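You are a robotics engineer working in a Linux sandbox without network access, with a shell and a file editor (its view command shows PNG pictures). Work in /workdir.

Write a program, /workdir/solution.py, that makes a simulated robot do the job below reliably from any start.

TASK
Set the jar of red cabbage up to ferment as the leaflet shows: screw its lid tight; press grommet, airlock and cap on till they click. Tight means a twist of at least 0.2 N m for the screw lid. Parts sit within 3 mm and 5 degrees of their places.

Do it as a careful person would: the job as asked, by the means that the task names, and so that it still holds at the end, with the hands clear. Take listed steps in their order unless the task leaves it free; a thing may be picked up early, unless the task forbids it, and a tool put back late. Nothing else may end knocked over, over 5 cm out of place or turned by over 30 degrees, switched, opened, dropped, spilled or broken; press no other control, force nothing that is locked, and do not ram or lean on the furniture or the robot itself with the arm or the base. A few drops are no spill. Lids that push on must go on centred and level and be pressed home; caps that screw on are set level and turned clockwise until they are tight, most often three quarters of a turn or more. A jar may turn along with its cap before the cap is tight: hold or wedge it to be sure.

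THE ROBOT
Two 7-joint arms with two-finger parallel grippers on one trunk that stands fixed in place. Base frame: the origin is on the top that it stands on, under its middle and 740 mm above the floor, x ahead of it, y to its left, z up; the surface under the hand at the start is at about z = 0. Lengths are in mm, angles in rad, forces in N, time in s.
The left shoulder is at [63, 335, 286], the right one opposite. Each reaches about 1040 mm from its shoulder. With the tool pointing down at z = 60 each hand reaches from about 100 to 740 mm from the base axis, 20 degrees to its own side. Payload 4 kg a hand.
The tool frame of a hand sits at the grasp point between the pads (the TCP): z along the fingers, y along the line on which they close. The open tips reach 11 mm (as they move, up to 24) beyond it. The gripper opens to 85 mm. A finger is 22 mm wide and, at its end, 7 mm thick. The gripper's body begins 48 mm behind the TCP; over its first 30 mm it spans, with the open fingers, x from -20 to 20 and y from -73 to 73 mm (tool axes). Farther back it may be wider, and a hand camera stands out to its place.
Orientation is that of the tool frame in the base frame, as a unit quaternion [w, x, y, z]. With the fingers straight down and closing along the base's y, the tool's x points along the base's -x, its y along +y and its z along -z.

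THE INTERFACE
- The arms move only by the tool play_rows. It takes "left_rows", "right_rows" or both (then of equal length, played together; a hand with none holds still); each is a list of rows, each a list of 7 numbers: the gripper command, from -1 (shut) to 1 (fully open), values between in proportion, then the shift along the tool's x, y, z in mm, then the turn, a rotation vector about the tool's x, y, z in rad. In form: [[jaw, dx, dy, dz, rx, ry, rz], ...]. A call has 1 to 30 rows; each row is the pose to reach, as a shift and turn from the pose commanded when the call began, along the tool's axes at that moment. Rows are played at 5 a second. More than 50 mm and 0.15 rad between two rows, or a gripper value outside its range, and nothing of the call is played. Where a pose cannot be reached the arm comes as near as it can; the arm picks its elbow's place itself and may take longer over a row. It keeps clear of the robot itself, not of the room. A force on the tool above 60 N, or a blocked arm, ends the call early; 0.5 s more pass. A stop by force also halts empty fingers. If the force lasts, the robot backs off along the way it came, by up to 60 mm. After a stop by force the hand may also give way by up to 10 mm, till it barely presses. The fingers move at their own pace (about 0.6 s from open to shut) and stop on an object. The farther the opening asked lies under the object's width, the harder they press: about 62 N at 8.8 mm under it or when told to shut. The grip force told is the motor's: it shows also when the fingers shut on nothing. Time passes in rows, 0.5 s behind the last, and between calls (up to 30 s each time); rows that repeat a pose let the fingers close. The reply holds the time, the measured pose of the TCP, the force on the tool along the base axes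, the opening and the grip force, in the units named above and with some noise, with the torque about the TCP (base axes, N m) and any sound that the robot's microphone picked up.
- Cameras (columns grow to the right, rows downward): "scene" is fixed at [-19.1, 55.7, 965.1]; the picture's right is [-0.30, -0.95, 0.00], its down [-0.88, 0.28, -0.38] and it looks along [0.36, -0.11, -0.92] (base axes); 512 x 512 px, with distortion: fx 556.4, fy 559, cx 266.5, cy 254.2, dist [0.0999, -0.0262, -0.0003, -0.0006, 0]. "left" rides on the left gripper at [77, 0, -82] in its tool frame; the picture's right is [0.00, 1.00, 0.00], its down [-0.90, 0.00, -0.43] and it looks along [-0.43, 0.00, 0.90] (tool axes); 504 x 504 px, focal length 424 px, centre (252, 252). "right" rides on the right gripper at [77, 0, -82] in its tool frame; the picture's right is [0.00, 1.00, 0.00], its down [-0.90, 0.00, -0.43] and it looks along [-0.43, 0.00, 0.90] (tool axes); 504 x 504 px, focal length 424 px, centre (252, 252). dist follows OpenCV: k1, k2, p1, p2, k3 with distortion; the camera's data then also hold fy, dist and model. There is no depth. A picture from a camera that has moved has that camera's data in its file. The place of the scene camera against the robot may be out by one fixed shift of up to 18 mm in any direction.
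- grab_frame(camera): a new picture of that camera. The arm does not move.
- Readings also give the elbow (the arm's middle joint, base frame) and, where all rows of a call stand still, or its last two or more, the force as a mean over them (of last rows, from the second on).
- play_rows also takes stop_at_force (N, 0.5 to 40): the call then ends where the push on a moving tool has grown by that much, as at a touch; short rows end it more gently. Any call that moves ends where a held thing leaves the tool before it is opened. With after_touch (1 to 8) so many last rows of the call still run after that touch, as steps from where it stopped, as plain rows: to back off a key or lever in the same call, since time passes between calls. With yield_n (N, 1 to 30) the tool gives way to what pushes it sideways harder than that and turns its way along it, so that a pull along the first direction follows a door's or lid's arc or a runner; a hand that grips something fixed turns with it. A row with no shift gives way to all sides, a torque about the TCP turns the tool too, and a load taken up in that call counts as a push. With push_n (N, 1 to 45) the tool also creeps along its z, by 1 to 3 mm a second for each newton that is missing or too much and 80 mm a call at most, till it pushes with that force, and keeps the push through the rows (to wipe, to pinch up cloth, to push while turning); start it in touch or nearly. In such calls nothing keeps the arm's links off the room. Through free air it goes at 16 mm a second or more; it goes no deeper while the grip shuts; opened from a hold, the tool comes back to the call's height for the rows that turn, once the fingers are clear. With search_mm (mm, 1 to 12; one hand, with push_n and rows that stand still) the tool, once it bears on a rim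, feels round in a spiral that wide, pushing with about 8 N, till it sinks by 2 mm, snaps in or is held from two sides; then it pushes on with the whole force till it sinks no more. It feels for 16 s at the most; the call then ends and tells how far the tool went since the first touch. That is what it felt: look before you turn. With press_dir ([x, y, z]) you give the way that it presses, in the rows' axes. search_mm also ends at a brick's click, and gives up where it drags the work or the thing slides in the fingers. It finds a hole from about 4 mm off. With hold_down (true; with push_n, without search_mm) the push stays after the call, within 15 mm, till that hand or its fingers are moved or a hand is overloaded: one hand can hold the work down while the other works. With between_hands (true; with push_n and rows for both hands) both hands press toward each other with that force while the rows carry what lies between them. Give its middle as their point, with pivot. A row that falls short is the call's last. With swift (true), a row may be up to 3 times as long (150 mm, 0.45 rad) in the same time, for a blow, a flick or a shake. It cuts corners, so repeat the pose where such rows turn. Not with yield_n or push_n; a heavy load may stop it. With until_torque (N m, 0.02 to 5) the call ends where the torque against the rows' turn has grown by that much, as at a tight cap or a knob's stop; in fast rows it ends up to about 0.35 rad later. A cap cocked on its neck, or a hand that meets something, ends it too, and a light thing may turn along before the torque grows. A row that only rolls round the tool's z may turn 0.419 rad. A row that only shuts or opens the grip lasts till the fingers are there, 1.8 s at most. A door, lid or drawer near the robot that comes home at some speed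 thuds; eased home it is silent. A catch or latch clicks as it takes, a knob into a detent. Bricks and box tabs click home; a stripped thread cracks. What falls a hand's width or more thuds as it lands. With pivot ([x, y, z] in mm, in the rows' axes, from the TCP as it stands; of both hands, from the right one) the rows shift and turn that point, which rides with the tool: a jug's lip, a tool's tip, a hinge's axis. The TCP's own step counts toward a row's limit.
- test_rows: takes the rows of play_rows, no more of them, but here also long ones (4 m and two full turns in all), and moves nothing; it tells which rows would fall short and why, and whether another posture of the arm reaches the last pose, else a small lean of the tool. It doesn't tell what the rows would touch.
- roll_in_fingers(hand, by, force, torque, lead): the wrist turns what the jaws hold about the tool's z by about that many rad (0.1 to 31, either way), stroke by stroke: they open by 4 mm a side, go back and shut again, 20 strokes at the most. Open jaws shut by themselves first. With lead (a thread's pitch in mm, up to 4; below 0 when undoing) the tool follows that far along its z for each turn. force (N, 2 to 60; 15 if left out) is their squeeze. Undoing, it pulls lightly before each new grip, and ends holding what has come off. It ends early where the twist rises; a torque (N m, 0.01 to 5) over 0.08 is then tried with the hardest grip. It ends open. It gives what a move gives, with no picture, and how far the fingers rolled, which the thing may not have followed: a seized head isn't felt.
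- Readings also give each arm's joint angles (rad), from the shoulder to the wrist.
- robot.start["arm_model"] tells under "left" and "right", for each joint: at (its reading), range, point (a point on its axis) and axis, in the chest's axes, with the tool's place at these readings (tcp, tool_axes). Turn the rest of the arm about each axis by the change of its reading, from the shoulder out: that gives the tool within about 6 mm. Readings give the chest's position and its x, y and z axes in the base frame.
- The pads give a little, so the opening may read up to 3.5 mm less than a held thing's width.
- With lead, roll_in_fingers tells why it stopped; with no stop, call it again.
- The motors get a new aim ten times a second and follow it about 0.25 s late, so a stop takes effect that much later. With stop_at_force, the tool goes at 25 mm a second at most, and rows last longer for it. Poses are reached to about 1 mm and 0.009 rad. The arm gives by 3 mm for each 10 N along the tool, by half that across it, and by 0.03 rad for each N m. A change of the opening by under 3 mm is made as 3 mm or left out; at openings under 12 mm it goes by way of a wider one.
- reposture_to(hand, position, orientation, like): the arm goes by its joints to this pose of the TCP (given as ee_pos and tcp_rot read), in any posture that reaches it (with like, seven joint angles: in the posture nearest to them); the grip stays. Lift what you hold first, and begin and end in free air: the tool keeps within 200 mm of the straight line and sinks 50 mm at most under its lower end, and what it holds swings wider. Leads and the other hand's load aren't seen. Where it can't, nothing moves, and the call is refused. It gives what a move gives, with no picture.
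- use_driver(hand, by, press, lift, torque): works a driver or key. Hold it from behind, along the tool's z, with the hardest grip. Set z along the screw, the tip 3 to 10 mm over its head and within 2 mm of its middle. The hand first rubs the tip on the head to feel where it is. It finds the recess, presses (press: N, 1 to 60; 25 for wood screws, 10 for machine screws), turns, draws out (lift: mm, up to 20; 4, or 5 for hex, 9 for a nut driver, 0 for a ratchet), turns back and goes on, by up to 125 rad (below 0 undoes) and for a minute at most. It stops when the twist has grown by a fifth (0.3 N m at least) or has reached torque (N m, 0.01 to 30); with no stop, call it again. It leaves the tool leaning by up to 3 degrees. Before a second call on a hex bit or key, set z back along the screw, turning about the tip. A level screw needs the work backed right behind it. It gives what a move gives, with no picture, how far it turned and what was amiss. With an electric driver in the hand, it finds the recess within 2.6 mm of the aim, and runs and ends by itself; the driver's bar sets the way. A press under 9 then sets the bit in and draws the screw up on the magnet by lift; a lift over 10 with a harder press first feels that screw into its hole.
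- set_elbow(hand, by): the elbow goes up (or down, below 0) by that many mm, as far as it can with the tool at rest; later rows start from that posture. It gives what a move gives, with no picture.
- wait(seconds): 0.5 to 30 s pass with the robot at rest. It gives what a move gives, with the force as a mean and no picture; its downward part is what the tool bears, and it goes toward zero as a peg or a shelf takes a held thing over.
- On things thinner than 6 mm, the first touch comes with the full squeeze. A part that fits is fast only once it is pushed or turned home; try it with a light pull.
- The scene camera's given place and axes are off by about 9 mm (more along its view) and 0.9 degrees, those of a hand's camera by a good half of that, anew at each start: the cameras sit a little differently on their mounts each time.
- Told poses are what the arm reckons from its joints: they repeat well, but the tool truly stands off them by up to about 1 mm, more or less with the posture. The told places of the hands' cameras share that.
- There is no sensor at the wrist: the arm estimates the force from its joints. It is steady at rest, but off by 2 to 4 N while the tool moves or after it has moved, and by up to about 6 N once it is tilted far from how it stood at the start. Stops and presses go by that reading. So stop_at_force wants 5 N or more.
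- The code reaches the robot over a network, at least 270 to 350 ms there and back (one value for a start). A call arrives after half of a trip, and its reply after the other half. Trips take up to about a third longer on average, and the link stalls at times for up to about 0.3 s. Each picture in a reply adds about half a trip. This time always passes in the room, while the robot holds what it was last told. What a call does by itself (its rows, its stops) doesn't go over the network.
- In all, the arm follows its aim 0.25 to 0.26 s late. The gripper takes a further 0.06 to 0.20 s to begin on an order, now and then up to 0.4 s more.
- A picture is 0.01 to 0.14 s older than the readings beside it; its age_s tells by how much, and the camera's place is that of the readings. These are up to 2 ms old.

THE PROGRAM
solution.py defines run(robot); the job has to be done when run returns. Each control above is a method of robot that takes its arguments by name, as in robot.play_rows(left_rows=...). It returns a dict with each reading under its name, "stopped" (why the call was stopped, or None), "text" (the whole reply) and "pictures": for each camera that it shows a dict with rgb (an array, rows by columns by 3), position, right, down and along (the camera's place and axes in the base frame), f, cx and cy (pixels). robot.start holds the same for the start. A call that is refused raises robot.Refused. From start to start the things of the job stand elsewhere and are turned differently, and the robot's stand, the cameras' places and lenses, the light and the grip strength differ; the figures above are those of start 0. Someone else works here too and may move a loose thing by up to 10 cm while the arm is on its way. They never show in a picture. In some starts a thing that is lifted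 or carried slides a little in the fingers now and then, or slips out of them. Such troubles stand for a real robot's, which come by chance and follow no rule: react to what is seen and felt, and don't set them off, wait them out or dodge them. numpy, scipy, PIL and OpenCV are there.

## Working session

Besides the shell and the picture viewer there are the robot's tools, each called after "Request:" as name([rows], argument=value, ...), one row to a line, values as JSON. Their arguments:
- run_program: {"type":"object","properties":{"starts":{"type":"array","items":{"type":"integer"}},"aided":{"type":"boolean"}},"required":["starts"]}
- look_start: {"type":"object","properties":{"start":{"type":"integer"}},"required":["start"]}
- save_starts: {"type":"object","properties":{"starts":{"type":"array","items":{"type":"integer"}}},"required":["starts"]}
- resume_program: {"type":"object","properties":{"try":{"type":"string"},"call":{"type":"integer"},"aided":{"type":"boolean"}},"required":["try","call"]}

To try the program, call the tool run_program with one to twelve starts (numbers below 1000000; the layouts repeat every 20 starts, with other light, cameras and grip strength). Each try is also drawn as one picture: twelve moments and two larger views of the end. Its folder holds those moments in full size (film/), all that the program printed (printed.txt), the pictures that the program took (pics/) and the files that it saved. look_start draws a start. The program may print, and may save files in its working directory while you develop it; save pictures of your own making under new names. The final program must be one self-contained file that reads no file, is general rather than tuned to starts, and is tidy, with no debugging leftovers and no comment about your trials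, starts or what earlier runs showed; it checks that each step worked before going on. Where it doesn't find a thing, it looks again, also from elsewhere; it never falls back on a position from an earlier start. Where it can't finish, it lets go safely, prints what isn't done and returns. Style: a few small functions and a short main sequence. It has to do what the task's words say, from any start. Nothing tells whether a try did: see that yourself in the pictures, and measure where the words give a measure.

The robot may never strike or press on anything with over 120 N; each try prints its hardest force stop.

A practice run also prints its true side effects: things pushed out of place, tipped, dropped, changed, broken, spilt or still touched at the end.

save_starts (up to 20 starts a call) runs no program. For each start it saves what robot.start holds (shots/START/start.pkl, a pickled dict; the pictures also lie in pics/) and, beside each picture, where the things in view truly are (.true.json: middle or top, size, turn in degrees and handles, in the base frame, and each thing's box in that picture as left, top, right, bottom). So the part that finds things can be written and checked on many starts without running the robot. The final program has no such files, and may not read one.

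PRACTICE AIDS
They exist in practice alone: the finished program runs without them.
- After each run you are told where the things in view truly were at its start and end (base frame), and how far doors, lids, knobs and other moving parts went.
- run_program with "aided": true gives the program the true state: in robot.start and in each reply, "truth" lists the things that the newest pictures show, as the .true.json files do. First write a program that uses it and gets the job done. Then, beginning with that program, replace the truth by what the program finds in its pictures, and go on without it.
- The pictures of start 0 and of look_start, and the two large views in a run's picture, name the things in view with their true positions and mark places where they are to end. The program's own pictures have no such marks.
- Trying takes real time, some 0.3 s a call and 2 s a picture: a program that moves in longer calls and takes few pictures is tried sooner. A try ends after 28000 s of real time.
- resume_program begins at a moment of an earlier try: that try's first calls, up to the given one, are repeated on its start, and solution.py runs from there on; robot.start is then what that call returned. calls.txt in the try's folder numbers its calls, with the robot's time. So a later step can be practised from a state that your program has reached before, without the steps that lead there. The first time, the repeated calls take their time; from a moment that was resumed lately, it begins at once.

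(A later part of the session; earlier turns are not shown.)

Request:
run_program(starts=[1,14,106,107,108,109], aided=true)

```text
start 1: the program ran to its end; ended at 886 s after 338 calls; force stops 0; side effects: none; picture: runs/057_start1/film.png
truly, at the start (base frame, mm): jar of red cabbage middle [280.0, -29.0, 70.0], turned -88.0 degrees; press grid middle [355.0, -247.0, 16.0], turned -90.0 degrees; stoneware weight middle [181.0, -161.0, 13.0], turned -171.0 degrees; sealing ring middle [260.0, 100.0, 19.0], turned -90.0 degrees; float middle [182.0, 239.0, 17.0], turned 13.0 degrees; screw lid middle [226.0, -281.0, 22.0], turned 58.0 degrees; grommet middle [370.0, 73.0, 36.0], turned -90.0 degrees; airlock cup middle [247.0, 191.0, 18.0], turned 142.0 degrees; airlock cap middle [134.0, -26.0, 8.0], turned -89.0 degrees; leaflet middle [529.0, 80.0, 133.0], turned -90.0 degrees; drying rest middle [305.0, 100.0, 17.0], turned -90.0 degrees; leaflet middle [721.0, 130.0, 133.0], turned 90.0 degrees
truly, at the end (base frame, mm): jar of red cabbage middle [281.0, -29.0, 70.0], turned -88.0 degrees; screw lid middle [281.0, -29.0, 142.0], turned -125.0 degrees; grommet middle [281.0, -29.0, 166.0], turned -90.0 degrees; airlock cup middle [281.0, -29.0, 190.0], turned 165.0 degrees; airlock cap middle [281.0, -29.0, 222.0], turned -89.0 degrees; knurled nut middle [255.0, -540.0, 205.0], turned -90.0 degrees; copper hopper middle [255.0, -540.0, 144.0], turned -90.0 degrees; coffee mill middle [255.0, -540.0, 103.0], turned -90.0 degrees; grounds drawer middle [237.0, -540.0, 44.0], turned -90.0 degrees; scrap tray middle [240.0, -705.0, 14.0], turned -90.0 degrees

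start 14: the program ran to its end; ended at 902 s after 339 calls; force stops 0; side effects: none; picture: runs/057_start14/film.png
truly, at the start (base frame, mm): jar of red cabbage middle [340.0, -56.0, 70.0], turned -75.0 degrees; press grid middle [96.0, -217.0, 16.0], turned 29.0 degrees; stoneware weight middle [428.0, -205.0, 13.0], turned -98.0 degrees; sealing ring middle [222.0, 86.0, 19.0], turned -91.0 degrees; float middle [204.0, 287.0, 17.0], turned 165.0 degrees; screw lid middle [117.0, -102.0, 22.0], turned 103.0 degrees; grommet middle [331.0, 57.0, 36.0], turned -91.0 degrees; airlock cup middle [379.0, 196.0, 18.0], turned 45.0 degrees; airlock cap middle [112.0, 138.0, 8.0], turned 95.0 degrees; leaflet middle [529.0, 80.0, 133.0], turned -90.0 degrees; leaflet middle [721.0, 130.0, 133.0], turned 90.0 degrees; drying rest middle [267.0, 85.0, 17.0], turned -91.0 degrees
truly, at the end (base frame, mm): jar of red cabbage middle [341.0, -55.0, 70.0], turned -75.0 degrees; stoneware weight middle [342.0, -54.0, 122.0], turned -97.0 degrees; float middle [342.0, -56.0, 204.0], turned 163.0 degrees; screw lid middle [341.0, -55.0, 142.0], turned -85.0 degrees; grommet middle [341.0, -55.0, 166.0], turned -90.0 degrees; airlock cup middle [341.0, -55.0, 190.0], turned 151.0 degrees; airlock cap middle [341.0, -55.0, 222.0], turned 94.0 degrees; knurled nut middle [255.0, -540.0, 205.0], turned -90.0 degrees; copper hopper middle [255.0, -540.0, 144.0], turned -90.0 degrees; coffee mill middle [255.0, -540.0, 103.0], turned -90.0 degrees; grounds drawer middle [237.0, -540.0, 44.0], turned -90.0 degrees; scrap tray middle [240.0, -705.0, 14.0], turned -90.0 degrees

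start 106: the program ran to its end; ended at 898 s after 335 calls; force stops 0; side effects: none; picture: runs/057_start106/film.png
truly, at the start (base frame, mm): jar of red cabbage middle [284.0, -27.0, 70.0], turned -68.0 degrees; press grid middle [90.0, -75.0, 16.0], turned -113.0 degrees; stoneware weight middle [473.0, -132.0, 13.0], turned -168.0 degrees; sealing ring middle [222.0, 115.0, 19.0], turned -85.0 degrees; float middle [132.0, 222.0, 17.0], turned 87.0 degrees; screw lid middle [211.0, -250.0, 22.0], turned 170.0 degrees; grommet middle [334.0, 97.0, 36.0], turned -85.0 degrees; airlock cup middle [319.0, 245.0, 18.0], turned -50.0 degrees; airlock cap middle [290.0, 326.0, 8.0], turned -120.0 degrees; leaflet middle [529.0, 130.0, 133.0], turned -90.0 degrees; drying rest middle [267.0, 118.0, 17.0], turned -85.0 degrees; leaflet middle [721.0, 180.0, 133.0], turned 90.0 degrees
truly, at the end (base frame, mm): jar of red cabbage middle [285.0, -27.0, 70.0], turned -71.0 degrees; stoneware weight middle [285.0, -25.0, 122.0], turned -170.0 degrees; float middle [287.0, -26.0, 204.0], turned 82.0 degrees; screw lid middle [285.0, -27.0, 142.0], turned -22.0 degrees; grommet middle [286.0, -26.0, 166.0], turned -94.0 degrees; airlock cup middle [286.0, -26.0, 190.0], turned 143.0 degrees; airlock cap middle [286.0, -26.0, 222.0], turned -118.0 degrees; knurled nut middle [255.0, -490.0, 205.0], turned -90.0 degrees; copper hopper middle [255.0, -490.0, 144.0], turned -90.0 degrees; coffee mill middle [255.0, -490.0, 103.0], turned -90.0 degrees; grounds drawer middle [237.0, -490.0, 44.0], turned -90.0 degrees; scrap tray middle [240.0, -655.0, 14.0], turned -90.0 degrees

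start 107: the program ran to its end; ended at 894 s after 335 calls; force stops 0; side effects: none; picture: runs/057_start107/film.png
truly, at the start (base frame, mm): jar of red cabbage middle [332.0, -30.0, 70.0], turned -96.0 degrees; press grid middle [327.0, -224.0, 16.0], turned 162.0 degrees; stoneware weight middle [454.0, -225.0, 13.0], turned 5.0 degrees; sealing ring middle [191.0, 99.0, 19.0], turned -89.0 degrees; float middle [351.0, 204.0, 17.0], turned -148.0 degrees; screw lid middle [161.0, -118.0, 22.0], turned -126.0 degrees; grommet middle [302.0, 75.0, 36.0], turned -89.0 degrees; airlock cup middle [174.0, 239.0, 18.0], turned 97.0 degrees; airlock cap middle [273.0, 218.0, 8.0], turned 98.0 degrees; leaflet middle [529.0, 80.0, 133.0], turned -90.0 degrees; drying rest middle [236.0, 100.0, 17.0], turned -89.0 degrees; leaflet middle [721.0, 130.0, 133.0], turned 90.0 degrees
truly, at the end (base frame, mm): jar of red cabbage middle [333.0, -30.0, 70.0], turned -96.0 degrees; stoneware weight middle [333.0, -32.0, 122.0], turned 5.0 degrees; screw lid middle [333.0, -30.0, 142.0], turned 47.0 degrees; grommet middle [333.0, -30.0, 166.0], turned -90.0 degrees; airlock cup middle [333.0, -30.0, 190.0], turned 136.0 degrees; airlock cap middle [333.0, -30.0, 222.0], turned 98.0 degrees; knurled nut middle [255.0, -540.0, 205.0], turned -90.0 degrees; copper hopper middle [255.0, -540.0, 144.0], turned -90.0 degrees; coffee mill middle [255.0, -540.0, 103.0], turned -90.0 degrees; grounds drawer middle [237.0, -540.0, 44.0], turned -90.0 degrees; scrap tray middle [240.0, -705.0, 14.0], turned -90.0 degrees

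start 108: the program ran to its end; ended at 1260 s after 424 calls; force stops 0; side effects: none; picture: runs/057_start108/film.png
truly, at the start (base frame, mm): jar of red cabbage middle [321.0, -73.0, 70.0], turned -92.0 degrees; press grid middle [373.0, -202.0, 16.0], turned -74.0 degrees; stoneware weight middle [384.0, -310.0, 13.0], turned 98.0 degrees; sealing ring middle [262.0, 86.0, 19.0], turned -89.0 degrees; float middle [308.0, 173.0, 17.0], turned -101.0 degrees; screw lid middle [218.0, -301.0, 22.0], turned -82.0 degrees; grommet middle [372.0, 61.0, 36.0], turned -89.0 degrees; airlock cup middle [171.0, 66.0, 18.0], turned 84.0 degrees; airlock cap middle [256.0, 205.0, 8.0], turned 87.0 degrees; leaflet middle [529.0, 30.0, 133.0], turned -90.0 degrees; drying rest middle [307.0, 87.0, 17.0], turned -89.0 degrees; leaflet middle [721.0, 80.0, 133.0], turned 90.0 degrees
truly, at the end (base frame, mm): jar of red cabbage middle [322.0, -74.0, 70.0], turned -92.0 degrees; float middle [323.0, -74.0, 204.0], turned -104.0 degrees; screw lid middle [322.0, -74.0, 142.0], turned 91.0 degrees; grommet middle [322.0, -74.0, 166.0], turned -90.0 degrees; airlock cup middle [322.0, -74.0, 190.0], turned 123.0 degrees; airlock cap middle [322.0, -74.0, 222.0], turned 86.0 degrees; copper hopper middle [255.0, -590.0, 144.0], turned -90.0 degrees; coffee mill middle [255.0, -590.0, 103.0], turned -90.0 degrees; grounds drawer middle [237.0, -590.0, 44.0], turned -90.0 degrees; scrap tray middle [240.0, -755.0, 14.0], turned -90.0 degrees; new burr middle [220.0, -460.0, 41.0], turned -90.0 degrees
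airlock cup: it slipped out of the fingers
airlock cup: it lies another way
airlock cup: the airlock cup is not where it was

start 109: the program ran to its end; ended at 930 s after 340 calls; force stops 0; side effects: none; picture: runs/057_start109/film.png
truly, at the start (base frame, mm): jar of red cabbage middle [306.0, 48.0, 70.0], turned -110.0 degrees; press grid middle [387.0, -221.0, 16.0], turned -110.0 degrees; stoneware weight middle [458.0, -105.0, 13.0], turned -165.0 degrees; sealing ring middle [179.0, 219.0, 19.0], turned -80.0 degrees; float middle [165.0, 34.0, 17.0], turned 164.0 degrees; screw lid middle [141.0, -84.0, 22.0], turned -75.0 degrees; grommet middle [292.0, 211.0, 36.0], turned -80.0 degrees; airlock cup middle [195.0, 357.0, 18.0], turned -113.0 degrees; airlock cap middle [320.0, 374.0, 8.0], turned 43.0 degrees; leaflet middle [529.0, 180.0, 133.0], turned -90.0 degrees; leaflet middle [721.0, 230.0, 133.0], turned 90.0 degrees; drying rest middle [223.0, 226.0, 17.0], turned -80.0 degrees; orange t-shirt middle [757.0, -169.0, 36.0], its own corners (two of the hem, then the upper outer ends) [[836.0, -165.0, 5.0], [764.0, -173.0, 5.0], [708.0, -71.0, 5.0], [812.0, -246.0, 5.0]], the middle of its top edge [673.0, -146.0, 9.0], 20% lying open; enamel basin middle [760.0, -160.0, 40.0], turned 90.0 degrees; new burr middle [220.0, -310.0, 41.0], turned -90.0 degrees
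truly, at the end (base frame, mm): jar of red cabbage middle [307.0, 48.0, 70.0], turned -109.0 degrees; stoneware weight middle [306.0, 46.0, 122.0], turned -165.0 degrees; float middle [306.0, 48.0, 204.0], turned 162.0 degrees; screw lid middle [307.0, 48.0, 142.0], turned 97.0 degrees; grommet middle [307.0, 48.0, 166.0], turned -77.0 degrees; airlock cup middle [307.0, 48.0, 190.0], turned -175.0 degrees; airlock cap middle [307.0, 48.0, 222.0], turned 43.0 degrees; copper hopper middle [255.0, -440.0, 144.0], turned -90.0 degrees; scrap tray middle [240.0, -605.0, 14.0], turned -90.0 degrees; coffee mill middle [255.0, -440.0, 103.0], turned -90.0 degrees; grounds drawer middle [237.0, -440.0, 44.0], turned -90.0 degrees
```

```bash
cd /workdir; grep -a "airlock cup\|!!" runs/057_start108/log.txt | grep -av ">> " | cut -c1-150 | tail -32
```

```text
 29    80 search airlock cup (array([171.6,  65.8,  18. ]), 90)  54 0 42 13
 29    80 search airlock cup (array([171.4,  65.6,  18. ]), 90)  58 0 44
234   659 attitude airlock cup 90.0 err [ 0.8 -0.9  0. ] true [171.0, 66.0, 18.0] tilt 90
234   659 fit pic45 airlock cup 0.62 moved [-0. -0.  0.] tilt 90.0 err [ 0.7 -0.9  0. ] true [171.0, 66.0, 18.0] tilt 90
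236   664 fit pic46 airlock cup 0.54 moved [ 0.1 -0.3  0. ] tilt 90.0 err [ 0.6 -1.3  0. ] true [171.0, 66.0, 18.0] tilt 90
241   675 !! set_on it slipped out of the fingers
271   764 search airlock cup (array([176. , 120.9,  35.5]), 0)  11 11 57 3 0 0 0 0
274   811 attitude airlock cup 90.0 err [ 22.7 -15.9 -18. ] true [176.0, 121.0, 36.0] tilt 180
274   811 !! take it lies another way
279   844 attitude airlock cup 90.0 err [ 12.7 -85.9 -18. ] true [186.0, 191.0, 36.0] tilt 180
279   844 fit pic60 airlock cup 0.00 moved [17.1  5.6  0. ] tilt 90.0 err [ 29.8 -80.7 -18. ] true [186.0, 191.0, 36.0] tilt 180
279   844 !! take the airlock cup is not where it was
309   937 search airlock cup (array([186. , 190.7,  35.5]), 0)  6 11 56 0 0 0 0 2
312   985 attitude airlock cup 180.0 err [ 0.3  0.2 -0.5] true [186.0, 191.0, 36.0] tilt 180
312   985 fit pic73 airlock cup 0.65 moved [-0. -0.  0.] tilt 0.0 err [ 0.3  0.2 -0.5] true [186.0, 191.0, 36.0] tilt 180
314   990 fit pic74 airlock cup 0.62 moved [-0.2 -0.2  0. ] tilt 0.0 err [ 0.1 -0.  -0.5] true [186.0, 191.0, 36.0] tilt 180
319  1000 fit pic75 airlock cup 0.66/51/65 moved [-0.5 -0.6  1.2] tilt 0.8 err [ 0.3 -0.1  1.1] true [186.0, 190.0, 126.0] tilt 179
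322  1017 fit pic76 airlock cup 0.51/51/53 moved [ 0.1 -0.   0.1] tilt 50.0 err [ 0.4 -1.6  0.4] true [390.0, 34.0, 390.0] tilt 130
329  1038 fit pic77 airlock cup 0.49/48/53 moved [0.3 1.8 0.8] tilt 49.9 err [1.5 0.1 0.6] true [390.0, 34.0, 390.0] tilt 130
333  1052 fit pic78 airlock cup 0.68/68/76 moved [-0.   0.1  0.1] tilt 28.6 err [-0.1 -0.7 -0. ] true [274.0, -25.0, 266.0] tilt 29
335  1056 fit pic79 airlock cup 0.70/69/77 moved [-0.  0.  0.] tilt 0.0 err [ 0.2 -1.1 -0.2] true [322.0, -74.0, 226.0] tilt 1
343  1076 fit pic80 airlock cup 0.78/78/78 moved [ 0.3 -0.5 -1.7] tilt 0.0 err [ 0.4 -0.7 -0.2] true [322.0, -74.0, 191.0] tilt 0
357  1099 fit pic81 airlock cup 0.77/77/77 moved [ 0.2 -0.3 -0.2] tilt 0.0 err [ 0.4 -0.3 -0.2] true [322.0, -74.0, 190.0] tilt 0
372  1148 fit pic85 airlock cup 0.87 moved [ 0.5 -0.4  0. ] tilt 0.0 err [ 0.7 -0.4  0. ] true [322.0, -74.0, 190.0] tilt 0
374  1150 fit pic86 airlock cup 0.78 moved [0.1 0.2 0. ] tilt 0.0 err [ 0.8 -0.2  0. ] true [322.0, -74.0, 190.0] tilt 0
382  1169 fit pic87 airlock cup 0.78 moved [ 0.  -0.2  0. ] tilt 0.0 err [ 0.8 -0.4  0. ] true [322.0, -74.0, 190.0] tilt 0
386  1175 fit pic88 airlock cup 0.80 moved [0.1 0.1 0. ] tilt 0.0 err [ 0.9 -0.3  0. ] true [322.0, -74.0, 190.0] tilt 0
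400  1214 fit pic92 airlock cup 0.78 moved [-0.2 -0.   0. ] tilt 0.0 err [ 0.7 -0.3  0. ] true [322.0, -74.0, 190.0] tilt 0
402  1217 fit pic93 airlock cup 0.83 moved [0.1 0.1 0. ] tilt 0.0 err [ 0.9 -0.2  0. ] true [322.0, -74.0, 190.0] tilt 0
```

```bash
cd /workdir && cat build.sh && wc -l src/*.py
```

```text
#!/bin/sh
# build.sh [dev]  -> solution.py
cd /workdir; cat src/[a-g]_*.py > solution.py
[ "$1" = dev ] && cat dev/log.py >> solution.py
python -c "import ast;ast.parse(open('solution.py').read())" && wc -l solution.py
   95 src/a_geom.py
  249 src/b_vision.py
  112 src/c_things.py
  138 src/d_arm.py
  212 src/e_scene.py
  166 src/f_plan.py
  356 src/g_steps.py
 1328 total
```

```bash
cd /workdir && cat src/a_geom.py src/b_vision.py
```

```text
"""Set a jar of red cabbage up to ferment: grid, weight, ring, lid, grommet, airlock, float, cap.

Lengths are in mm, angles in rad and forces in N. A pose is a 4 x 4 matrix, in the base frame
unless said otherwise. A part's own z is its axis, pointing up as it sits on the jar.
"""
import copy
from dataclasses import dataclass
from itertools import product

import cv2
import numpy as np
from scipy.spatial.transform import Rotation

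UP = np.array([0.0, 0.0, 1.0])
YAWS = np.arange(24) * np.pi / 12
inverse = np.linalg.inv
length = np.linalg.norm


class Trouble(Exception):
    """A step did not work out."""


class Missing(Trouble):
    """A thing was not to be seen from anywhere."""


# ---------------------------------------------------------------- geometry

def pose(x=0.0, y=0.0, z=0.0, rx=0.0, ry=0.0, rz=0.0):
    """A shift and a rotation vector as a pose."""
    matrix = np.eye(4)
    matrix[:3, :3] = Rotation.from_rotvec([rx, ry, rz]).as_matrix()
    matrix[:3, 3] = x, y, z
    return matrix


def step_of(matrix):
    """A pose as a shift and a rotation vector."""
    return np.r_[matrix[:3, 3], Rotation.from_matrix(matrix[:3, :3]).as_rotvec()]


def apply(matrix, points):
    return points @ matrix[:3, :3].T + matrix[:3, 3]


def raised(matrix, by):
    return pose(z=by) @ matrix


def tilt(matrix):
    """Angle between a pose's z and the vertical, up or down."""
    return np.arccos(min(1.0, abs(matrix[2, 2])))


def azimuth(vector):
    return np.arctan2(vector[1], vector[0])


def pointing(place, yaw, lean=0.0):
    """Tool pose: fingers down, camera towards yaw; lean tips the wrist away from the camera's side."""
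    return pose(*place, rz=yaw) @ pose(ry=-lean) @ pose(rx=np.pi)


def fingertip(opening):
    """How far the fingertips reach beyond the TCP."""
    return 0.92 * np.sqrt(57.15 ** 2 - (opening / 2 - 4.9) ** 2) - 28.6


class Solid:
    """A box about a pose's origin, or with two half sizes a cylinder about its z."""

    def __init__(self, where, *half):
        self.into, self.half = inverse(where), np.array(half, float)

    def distance(self, points):
        """Signed distance of points from the surface."""
        local = np.abs(apply(self.into, points))
        if len(self.half) == 2:
            local = np.stack([np.hypot(local[..., 0], local[..., 1]), local[..., 2]], -1)
        gap = local - self.half
        return length(np.maximum(gap, 0), axis=-1) + np.minimum(gap.max(-1), 0)

    def blocks(self, points, eye):
        """Whether it lies between each point and the eye."""
        start = apply(self.into, points)
        ray = apply(self.into, eye) - start + 1e-9
        middles, spans = -start / ray, (self.half[[0, -2, -1]] - 0.3) / np.abs(ray)
        if len(self.half) == 2:
            rate = np.sum(ray[..., :2] ** 2, -1, keepdims=True)
            middles[..., :2] = -np.sum((start * ray)[..., :2], -1, keepdims=True) / rate
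            room = (self.half[0] - 0.3) ** 2 - np.sum((start + middles * ray)[..., :2] ** 2, -1, keepdims=True)
            spans[..., :2] = np.sqrt(np.maximum(room, 0) / rate)
        return np.maximum((middles - spans).max(-1), 0) < np.minimum((middles + spans).min(-1), 1)


# ---------------------------------------------------------------- shapes

@dataclass(frozen=True)
class Round:
    """Cylinders (radius, from z, to z) on one axis; one of no height is just a rim."""
    cylinders: tuple
    clear: bool = False
    bulk: tuple = ()
    hollow: float = -1.0

    def solids(self, where):
        return [Solid(where @ pose(z=(low + high) / 2), radius, (high - low) / 2)
                for radius, low, high in self.bulk or self.cylinders if high > low]

    def outline(self, eye):
        """Points on the edges that face the eye, and the edges' directions."""
        points, tangents = [], []
        for radius, low, high in self.cylinders:
            angles = np.linspace(0, 2 * np.pi, int(16 + 1.5 * radius), endpoint=False)
            out = np.column_stack([np.cos(angles), np.sin(angles), 0 * angles])
            for z, open_face in {low: eye[2] < low, high: eye[2] > high}.items():
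                seen = out[(out @ eye > radius) | open_face | self.clear]
                points.append(radius * seen + z * UP)
                tangents.append(np.cross(UP, seen))
            if length(eye[:2]) > radius:
                heights = np.arange(low + 2, high - 1, 2.5)[:, None] * UP
                for angle in azimuth(eye) + np.array([-1, 1]) * np.arccos(radius / length(eye[:2])):
                    points.append(heights + radius * np.array([np.cos(angle), np.sin(angle), 0]))
                    tangents.append(0 * heights + UP)
        return np.vstack(points), np.vstack(tangents)


class Hoop(Round):
    """A thin ring, whose outline runs on both sides of its wall."""

    def outline(self, eye):
        (radius, low, high), = self.cylinders
        angles = np.linspace(0, 2 * np.pi, 90, endpoint=False)
        out = np.column_stack([np.cos(angles), np.sin(angles), 0 * angles])
        core, tangents = (radius + self.hollow) / 2 * out + (low + high) / 2 * UP, np.cross(UP, out)
        across = np.cross(tangents, eye - core)
        across /= length(across, axis=1, keepdims=True)
        halves = [np.sum(across * out, 1) * (radius - self.hollow) / 2, across[:, 2] * (high - low) / 2]
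        across *= length(halves, 1.5, axis=0)[:, None]
        return np.vstack([core + across, core - across]), np.vstack([tangents, tangents])


@dataclass(frozen=True)
class Edged:
    """Straight edges, each given by its two ends, and boxes (middle, turn, half sizes)."""
    edges: list
    boxes: tuple = ()
    clear: bool = False
    hollow: float = -1.0

    def solids(self, where):
        return [Solid(where @ pose(*middle, *turned), *half) for middle, turned, half in self.boxes]

    def outline(self, eye):
        starts, ends = np.array(self.edges, float).transpose(1, 0, 2)
        shares = np.linspace(0.1, 0.9, 16)[:, None, None]
        tangents = (ends - starts) / length(ends - starts, axis=1, keepdims=True)
        return (starts + shares * (ends - starts)).reshape(-1, 3), np.tile(tangents, (16, 1))


def rectangle(near, far, half_width):
    """The four edges of a rectangle from a near (x, z) to a far one."""
    corners = [(x, side * half_width, z) for (x, z), side in ((near, -1), (near, 1), (far, 1), (far, -1))]
    return list(zip(corners, corners[1:] + corners[:1]))


PADS = Edged([tuple((x, side * y, z) for x, y, z in edge) for side in (-1, 1) for edge in (
    ((-10.8, 42.6, 7.5), (-10.8, 42.6, -21.7)), ((-7.8, 42.6, 10.5), (7.8, 42.6, 10.5)),
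    ((10.8, 44.2, 8.5), (10.8, 44.2, -26.7)), ((10.8, 49.35, 8.5), (10.8, 49.35, -26.7)),
    ((10.8, 44.2, 7.55), (10.8, 49.35, 7.55)), ((10.8, 44.2, -26.7), (10.8, 49.35, -26.7)))])


def finger_solids(tool, opening):
    tip = fingertip(opening)
    return [Solid(tool @ pose(0, side * (opening / 2 + thick / 2), tip - behind), wide, thick / 2, long)
            for side in (-1, 1) for wide, thick, behind, long in ((11.5, 8, 18.5, 19), (8, 15, 30, 18), (12, 26, 55, 20))]


# ---------------------------------------------------------------- vision

def edge_field(image):
    """At each pixel, cos and sin of twice the edge's direction, scaled to about 1 on a clean edge."""
    dx, dy = (np.atleast_3d(cv2.Sobel(image, cv2.CV_32F, *order, scale=0.125)) for order in ((1, 0), (0, 1)))
    xx, yy, xy = (dx * dx).sum(2), (dy * dy).sum(2), (dx * dy).sum(2)
    around = cv2.GaussianBlur(xx + yy, (0, 0), 2.0)
    return np.dstack([xx - yy, 2 * xy]) / (2 * around + 1.5e-3)[..., None]


class View:
    """A picture of a hand's camera, with the place it was taken from."""

    def __init__(self, arm, picture):
        self.arm, self.fingers = arm, finger_solids(arm.pose, arm.width)
        self.told = np.eye(4)
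        self.told[:3] = np.column_stack([picture[key] for key in ("right", "down", "along", "position")])
        self.told_mount = inverse(arm.pose) @ self.told
        self.focal, self.centre = picture["f"], np.array([picture["cx"], picture["cy"]])
        self.shades = cv2.GaussianBlur(np.log(np.float32(picture["rgb"]) + 16), (0, 0), 0.7)
        self.edges = edge_field(self.shades)

    @property
    def tool(self):
        return self.told @ inverse(self.arm.told_mount)

    @property
    def camera(self):
        return self.tool @ self.arm.mount

    def moved_to(self, tool):
        """The same camera and fingers at another pose of the tool, to tell what they would see."""
        view = copy.copy(self)
        view.told, view.fingers = tool @ self.arm.told_mount, finger_solids(tool, self.arm.width)
        return view

    def project(self, points):
        local = apply(inverse(self.camera), points)
        return self.centre + self.focal * local[..., :2] / np.maximum(local[..., 2:], 1.0)

    def sees(self, points, solids):
        """Which points are in the picture and behind neither a finger nor a solid."""
        pixels, eye = self.project(points), self.camera[:3, 3]
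        seen = np.all((pixels > 3) & (pixels < np.array(self.shades.shape[1::-1]) - 4), axis=-1)
        for solid in (self.fingers + solids) * bool(seen.any()):
            seen[seen] = ~solid.blocks(points[seen], eye)
        return seen

    def tints(self, colour, points, solids):
        """A measure of colour at those of the points that are seen."""
        columns, rows = np.int32(self.project(points[self.sees(points, solids)]) + 0.5).T
        return colour(self.shades)[rows, columns]


def moved(frame, step):
    """The motion that a shift along a frame's axes and a turn round them make."""
    return frame @ pose(*step) @ inverse(frame)


def trace(shape, where, frame, view, hiders):
    """A shape's visible outline in a view: pixels, edge directions and how the pixels follow a frame's moves."""
    points, tangents = shape.outline(apply(inverse(where), view.camera[:3, 3]))
    seen = view.sees(apply(where, points), hiders + ([] if shape.clear else shape.solids(where)))
    points, tangents = apply(where, points[seen]), tangents[seen] @ where[:3, :3].T
    pixels = view.project(points)
    along = view.project(points + 0.1 * tangents) - pixels
    angle = 2 * np.arctan2(along[:, 0], -along[:, 1])
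    slopes = [view.project(apply(moved(frame, nudge), points)) - pixels for nudge in 1e-4 * np.eye(6)]
    return pixels, np.column_stack([np.cos(angle), np.sin(angle)]), np.array(slopes) * 1e4


def align(sightings, spread, rounds):
    """The step, within about spread, that lays outlines best on edges, and the share of them borne out.

    A sighting is a shape, its pose, the frame along and round whose axes it moves, a view and what may hide it.
    """
    dice, spread = np.random.default_rng(0), np.array(spread, float)
    mean, scatter = np.zeros(6), np.diag(spread)
    for count in range(rounds):
        if count % 3 == 0:
            origin, traces = mean, [(view, *trace(shape, moved(frame, mean) @ where, frame, view, hiders))
                                    for shape, where, frame, view, hiders in sightings]
        total = sum(len(pixels) for _, pixels, _, _ in traces)
        if total < 20:
            return np.zeros(6), 0.0
        offsets = dice.normal(size=(1500 if count < 2 else 300, 6)) @ scatter
        scores = np.zeros(len(offsets))
        for view, pixels, directions, slopes in traces:
            if len(pixels):
                moves = np.tensordot(offsets, slopes, 1)
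                blur = float(np.clip(0.15 * moves.std(), 0.01, 3.0))
                spots = np.float32(pixels + moves + np.tensordot(mean - origin, slopes, 1))
                found = cv2.remap(cv2.GaussianBlur(view.edges, (0, 0), blur), spots, None, cv2.INTER_LINEAR)
                scores += np.einsum("kni,ni->k", found, directions) * np.hypot(1, blur) / (total + 12 * len(traces))
        stray = np.sum(((mean + offsets) / (spread + 1e-9)) ** 2, axis=1)
        best = offsets[np.argsort(0.002 * stray - scores)[:20]]
        mean = mean + best.mean(0)
        scatter = np.linalg.qr(np.vstack([(best - best.mean(0)) / np.sqrt(20), 0.3 * scatter]))[1]
    return mean, float(scores.max())


def fit(shape, where, frame, spread, views, hiders, rounds=12):
    """Move a shape along and round a frame's axes till its outline lies on edges; gives its pose and score."""
    step, score = align([(shape, where, frame, view, hiders) for view in views], spread, rounds)
    return moved(frame, step) @ where, score


def calibrate(arm, views):
    """Find where the camera really sits on the hand, from the open fingers' pads in its pictures."""
    arm.mount = arm.told_mount = views[0].told_mount @ pose(
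        *np.mean([step_of(inverse(views[0].told_mount) @ view.told_mount) for view in views], 0))
    still = copy.copy(views[0])
    still.edges, still.fingers = np.median([view.edges for view in views], 0), []
    pads, score = fit(PADS, still.tool, still.tool, (4, 4, 6, 0.005, 0.005, 0.005), [still], [], rounds=21)
    arm.mount = inverse(pads) @ still.camera
    return score


MAP_STEP = 3.0


def lattice(x_from, x_to, y_to):
    x, y = np.meshgrid(np.arange(x_from, x_to, MAP_STEP), np.arange(-y_to, y_to, MAP_STEP))
    return np.dstack([x, y, 0 * x])


MAP = lattice(-60, 600, 504)


def level_map(views, colour, height, hiders):
    """A measure of colour drawn on a level plane and averaged over the views, and where it is known."""
    total, count = np.zeros((2, *MAP.shape[:2]), np.float32)
    for view in views:
        seen = view.sees(MAP[::2, ::2] + height * UP, hiders).repeat(2, 0).repeat(2, 1)
        pixels = np.float32(view.project(MAP + height * UP))
        total += seen * cv2.remap(colour(view.shades), pixels, None, cv2.INTER_LINEAR, None, cv2.BORDER_REPLICATE)
        count += seen
    return total / np.maximum(count, 1), np.float32(count > 0)


def zone_mean(layer, known, zone):
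    """At each cell of a map, its mean over a zone round that cell; NaN where too little of the zone is known."""
    shown, total = (cv2.filter2D(values, -1, np.float32(zone / zone.sum()), borderType=cv2.BORDER_CONSTANT)
                    for values in (known, layer))
    return np.where(shown > 0.5, total / np.maximum(shown, 0.5), np.nan)


def likely_poses(thing, attitudes, views, hiders):
    """Poses at which the thing's plan stands out best in its colour from an even ground, each with the contrast."""
    height = apply(attitudes[0], (thing.face - 0.5) * UP)[2]
    colour, known = level_map(views, thing.colour, height, hiders)
    patch, contrasts = lattice(-228, 229, 228) + height * UP, []
    for attitude in attitudes:
        away = thing.shape.solids(attitude)[0].distance(patch)
        away = np.maximum(away, thing.shape.hollow - length(patch[..., :2], axis=-1))
        ground, squares = (zone_mean(layer, known, (away > 3) & (away < 12)) for layer in (colour, colour ** 2))
        unevenness = 0.7 * np.sqrt(np.abs(squares - ground ** 2)) * isinstance(thing.shape, Round)
        contrasts.append(np.nan_to_num(zone_mean(colour, known, away < 0.5) - ground - unevenness, nan=-1.0))
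    contrast, poses = np.max(contrasts, 0), []
    floor = contrast.max() / 2.5
    while len(poses) < 6 and contrast.max() > floor:
        cell = np.unravel_index(contrast.argmax(), contrast.shape)
        poses.append((pose(*MAP[cell]) @ attitudes[np.argmax([layer[cell] for layer in contrasts])], contrast[cell]))
        contrast[length(MAP - MAP[cell], axis=-1) < 35] = -1
    return poses
```

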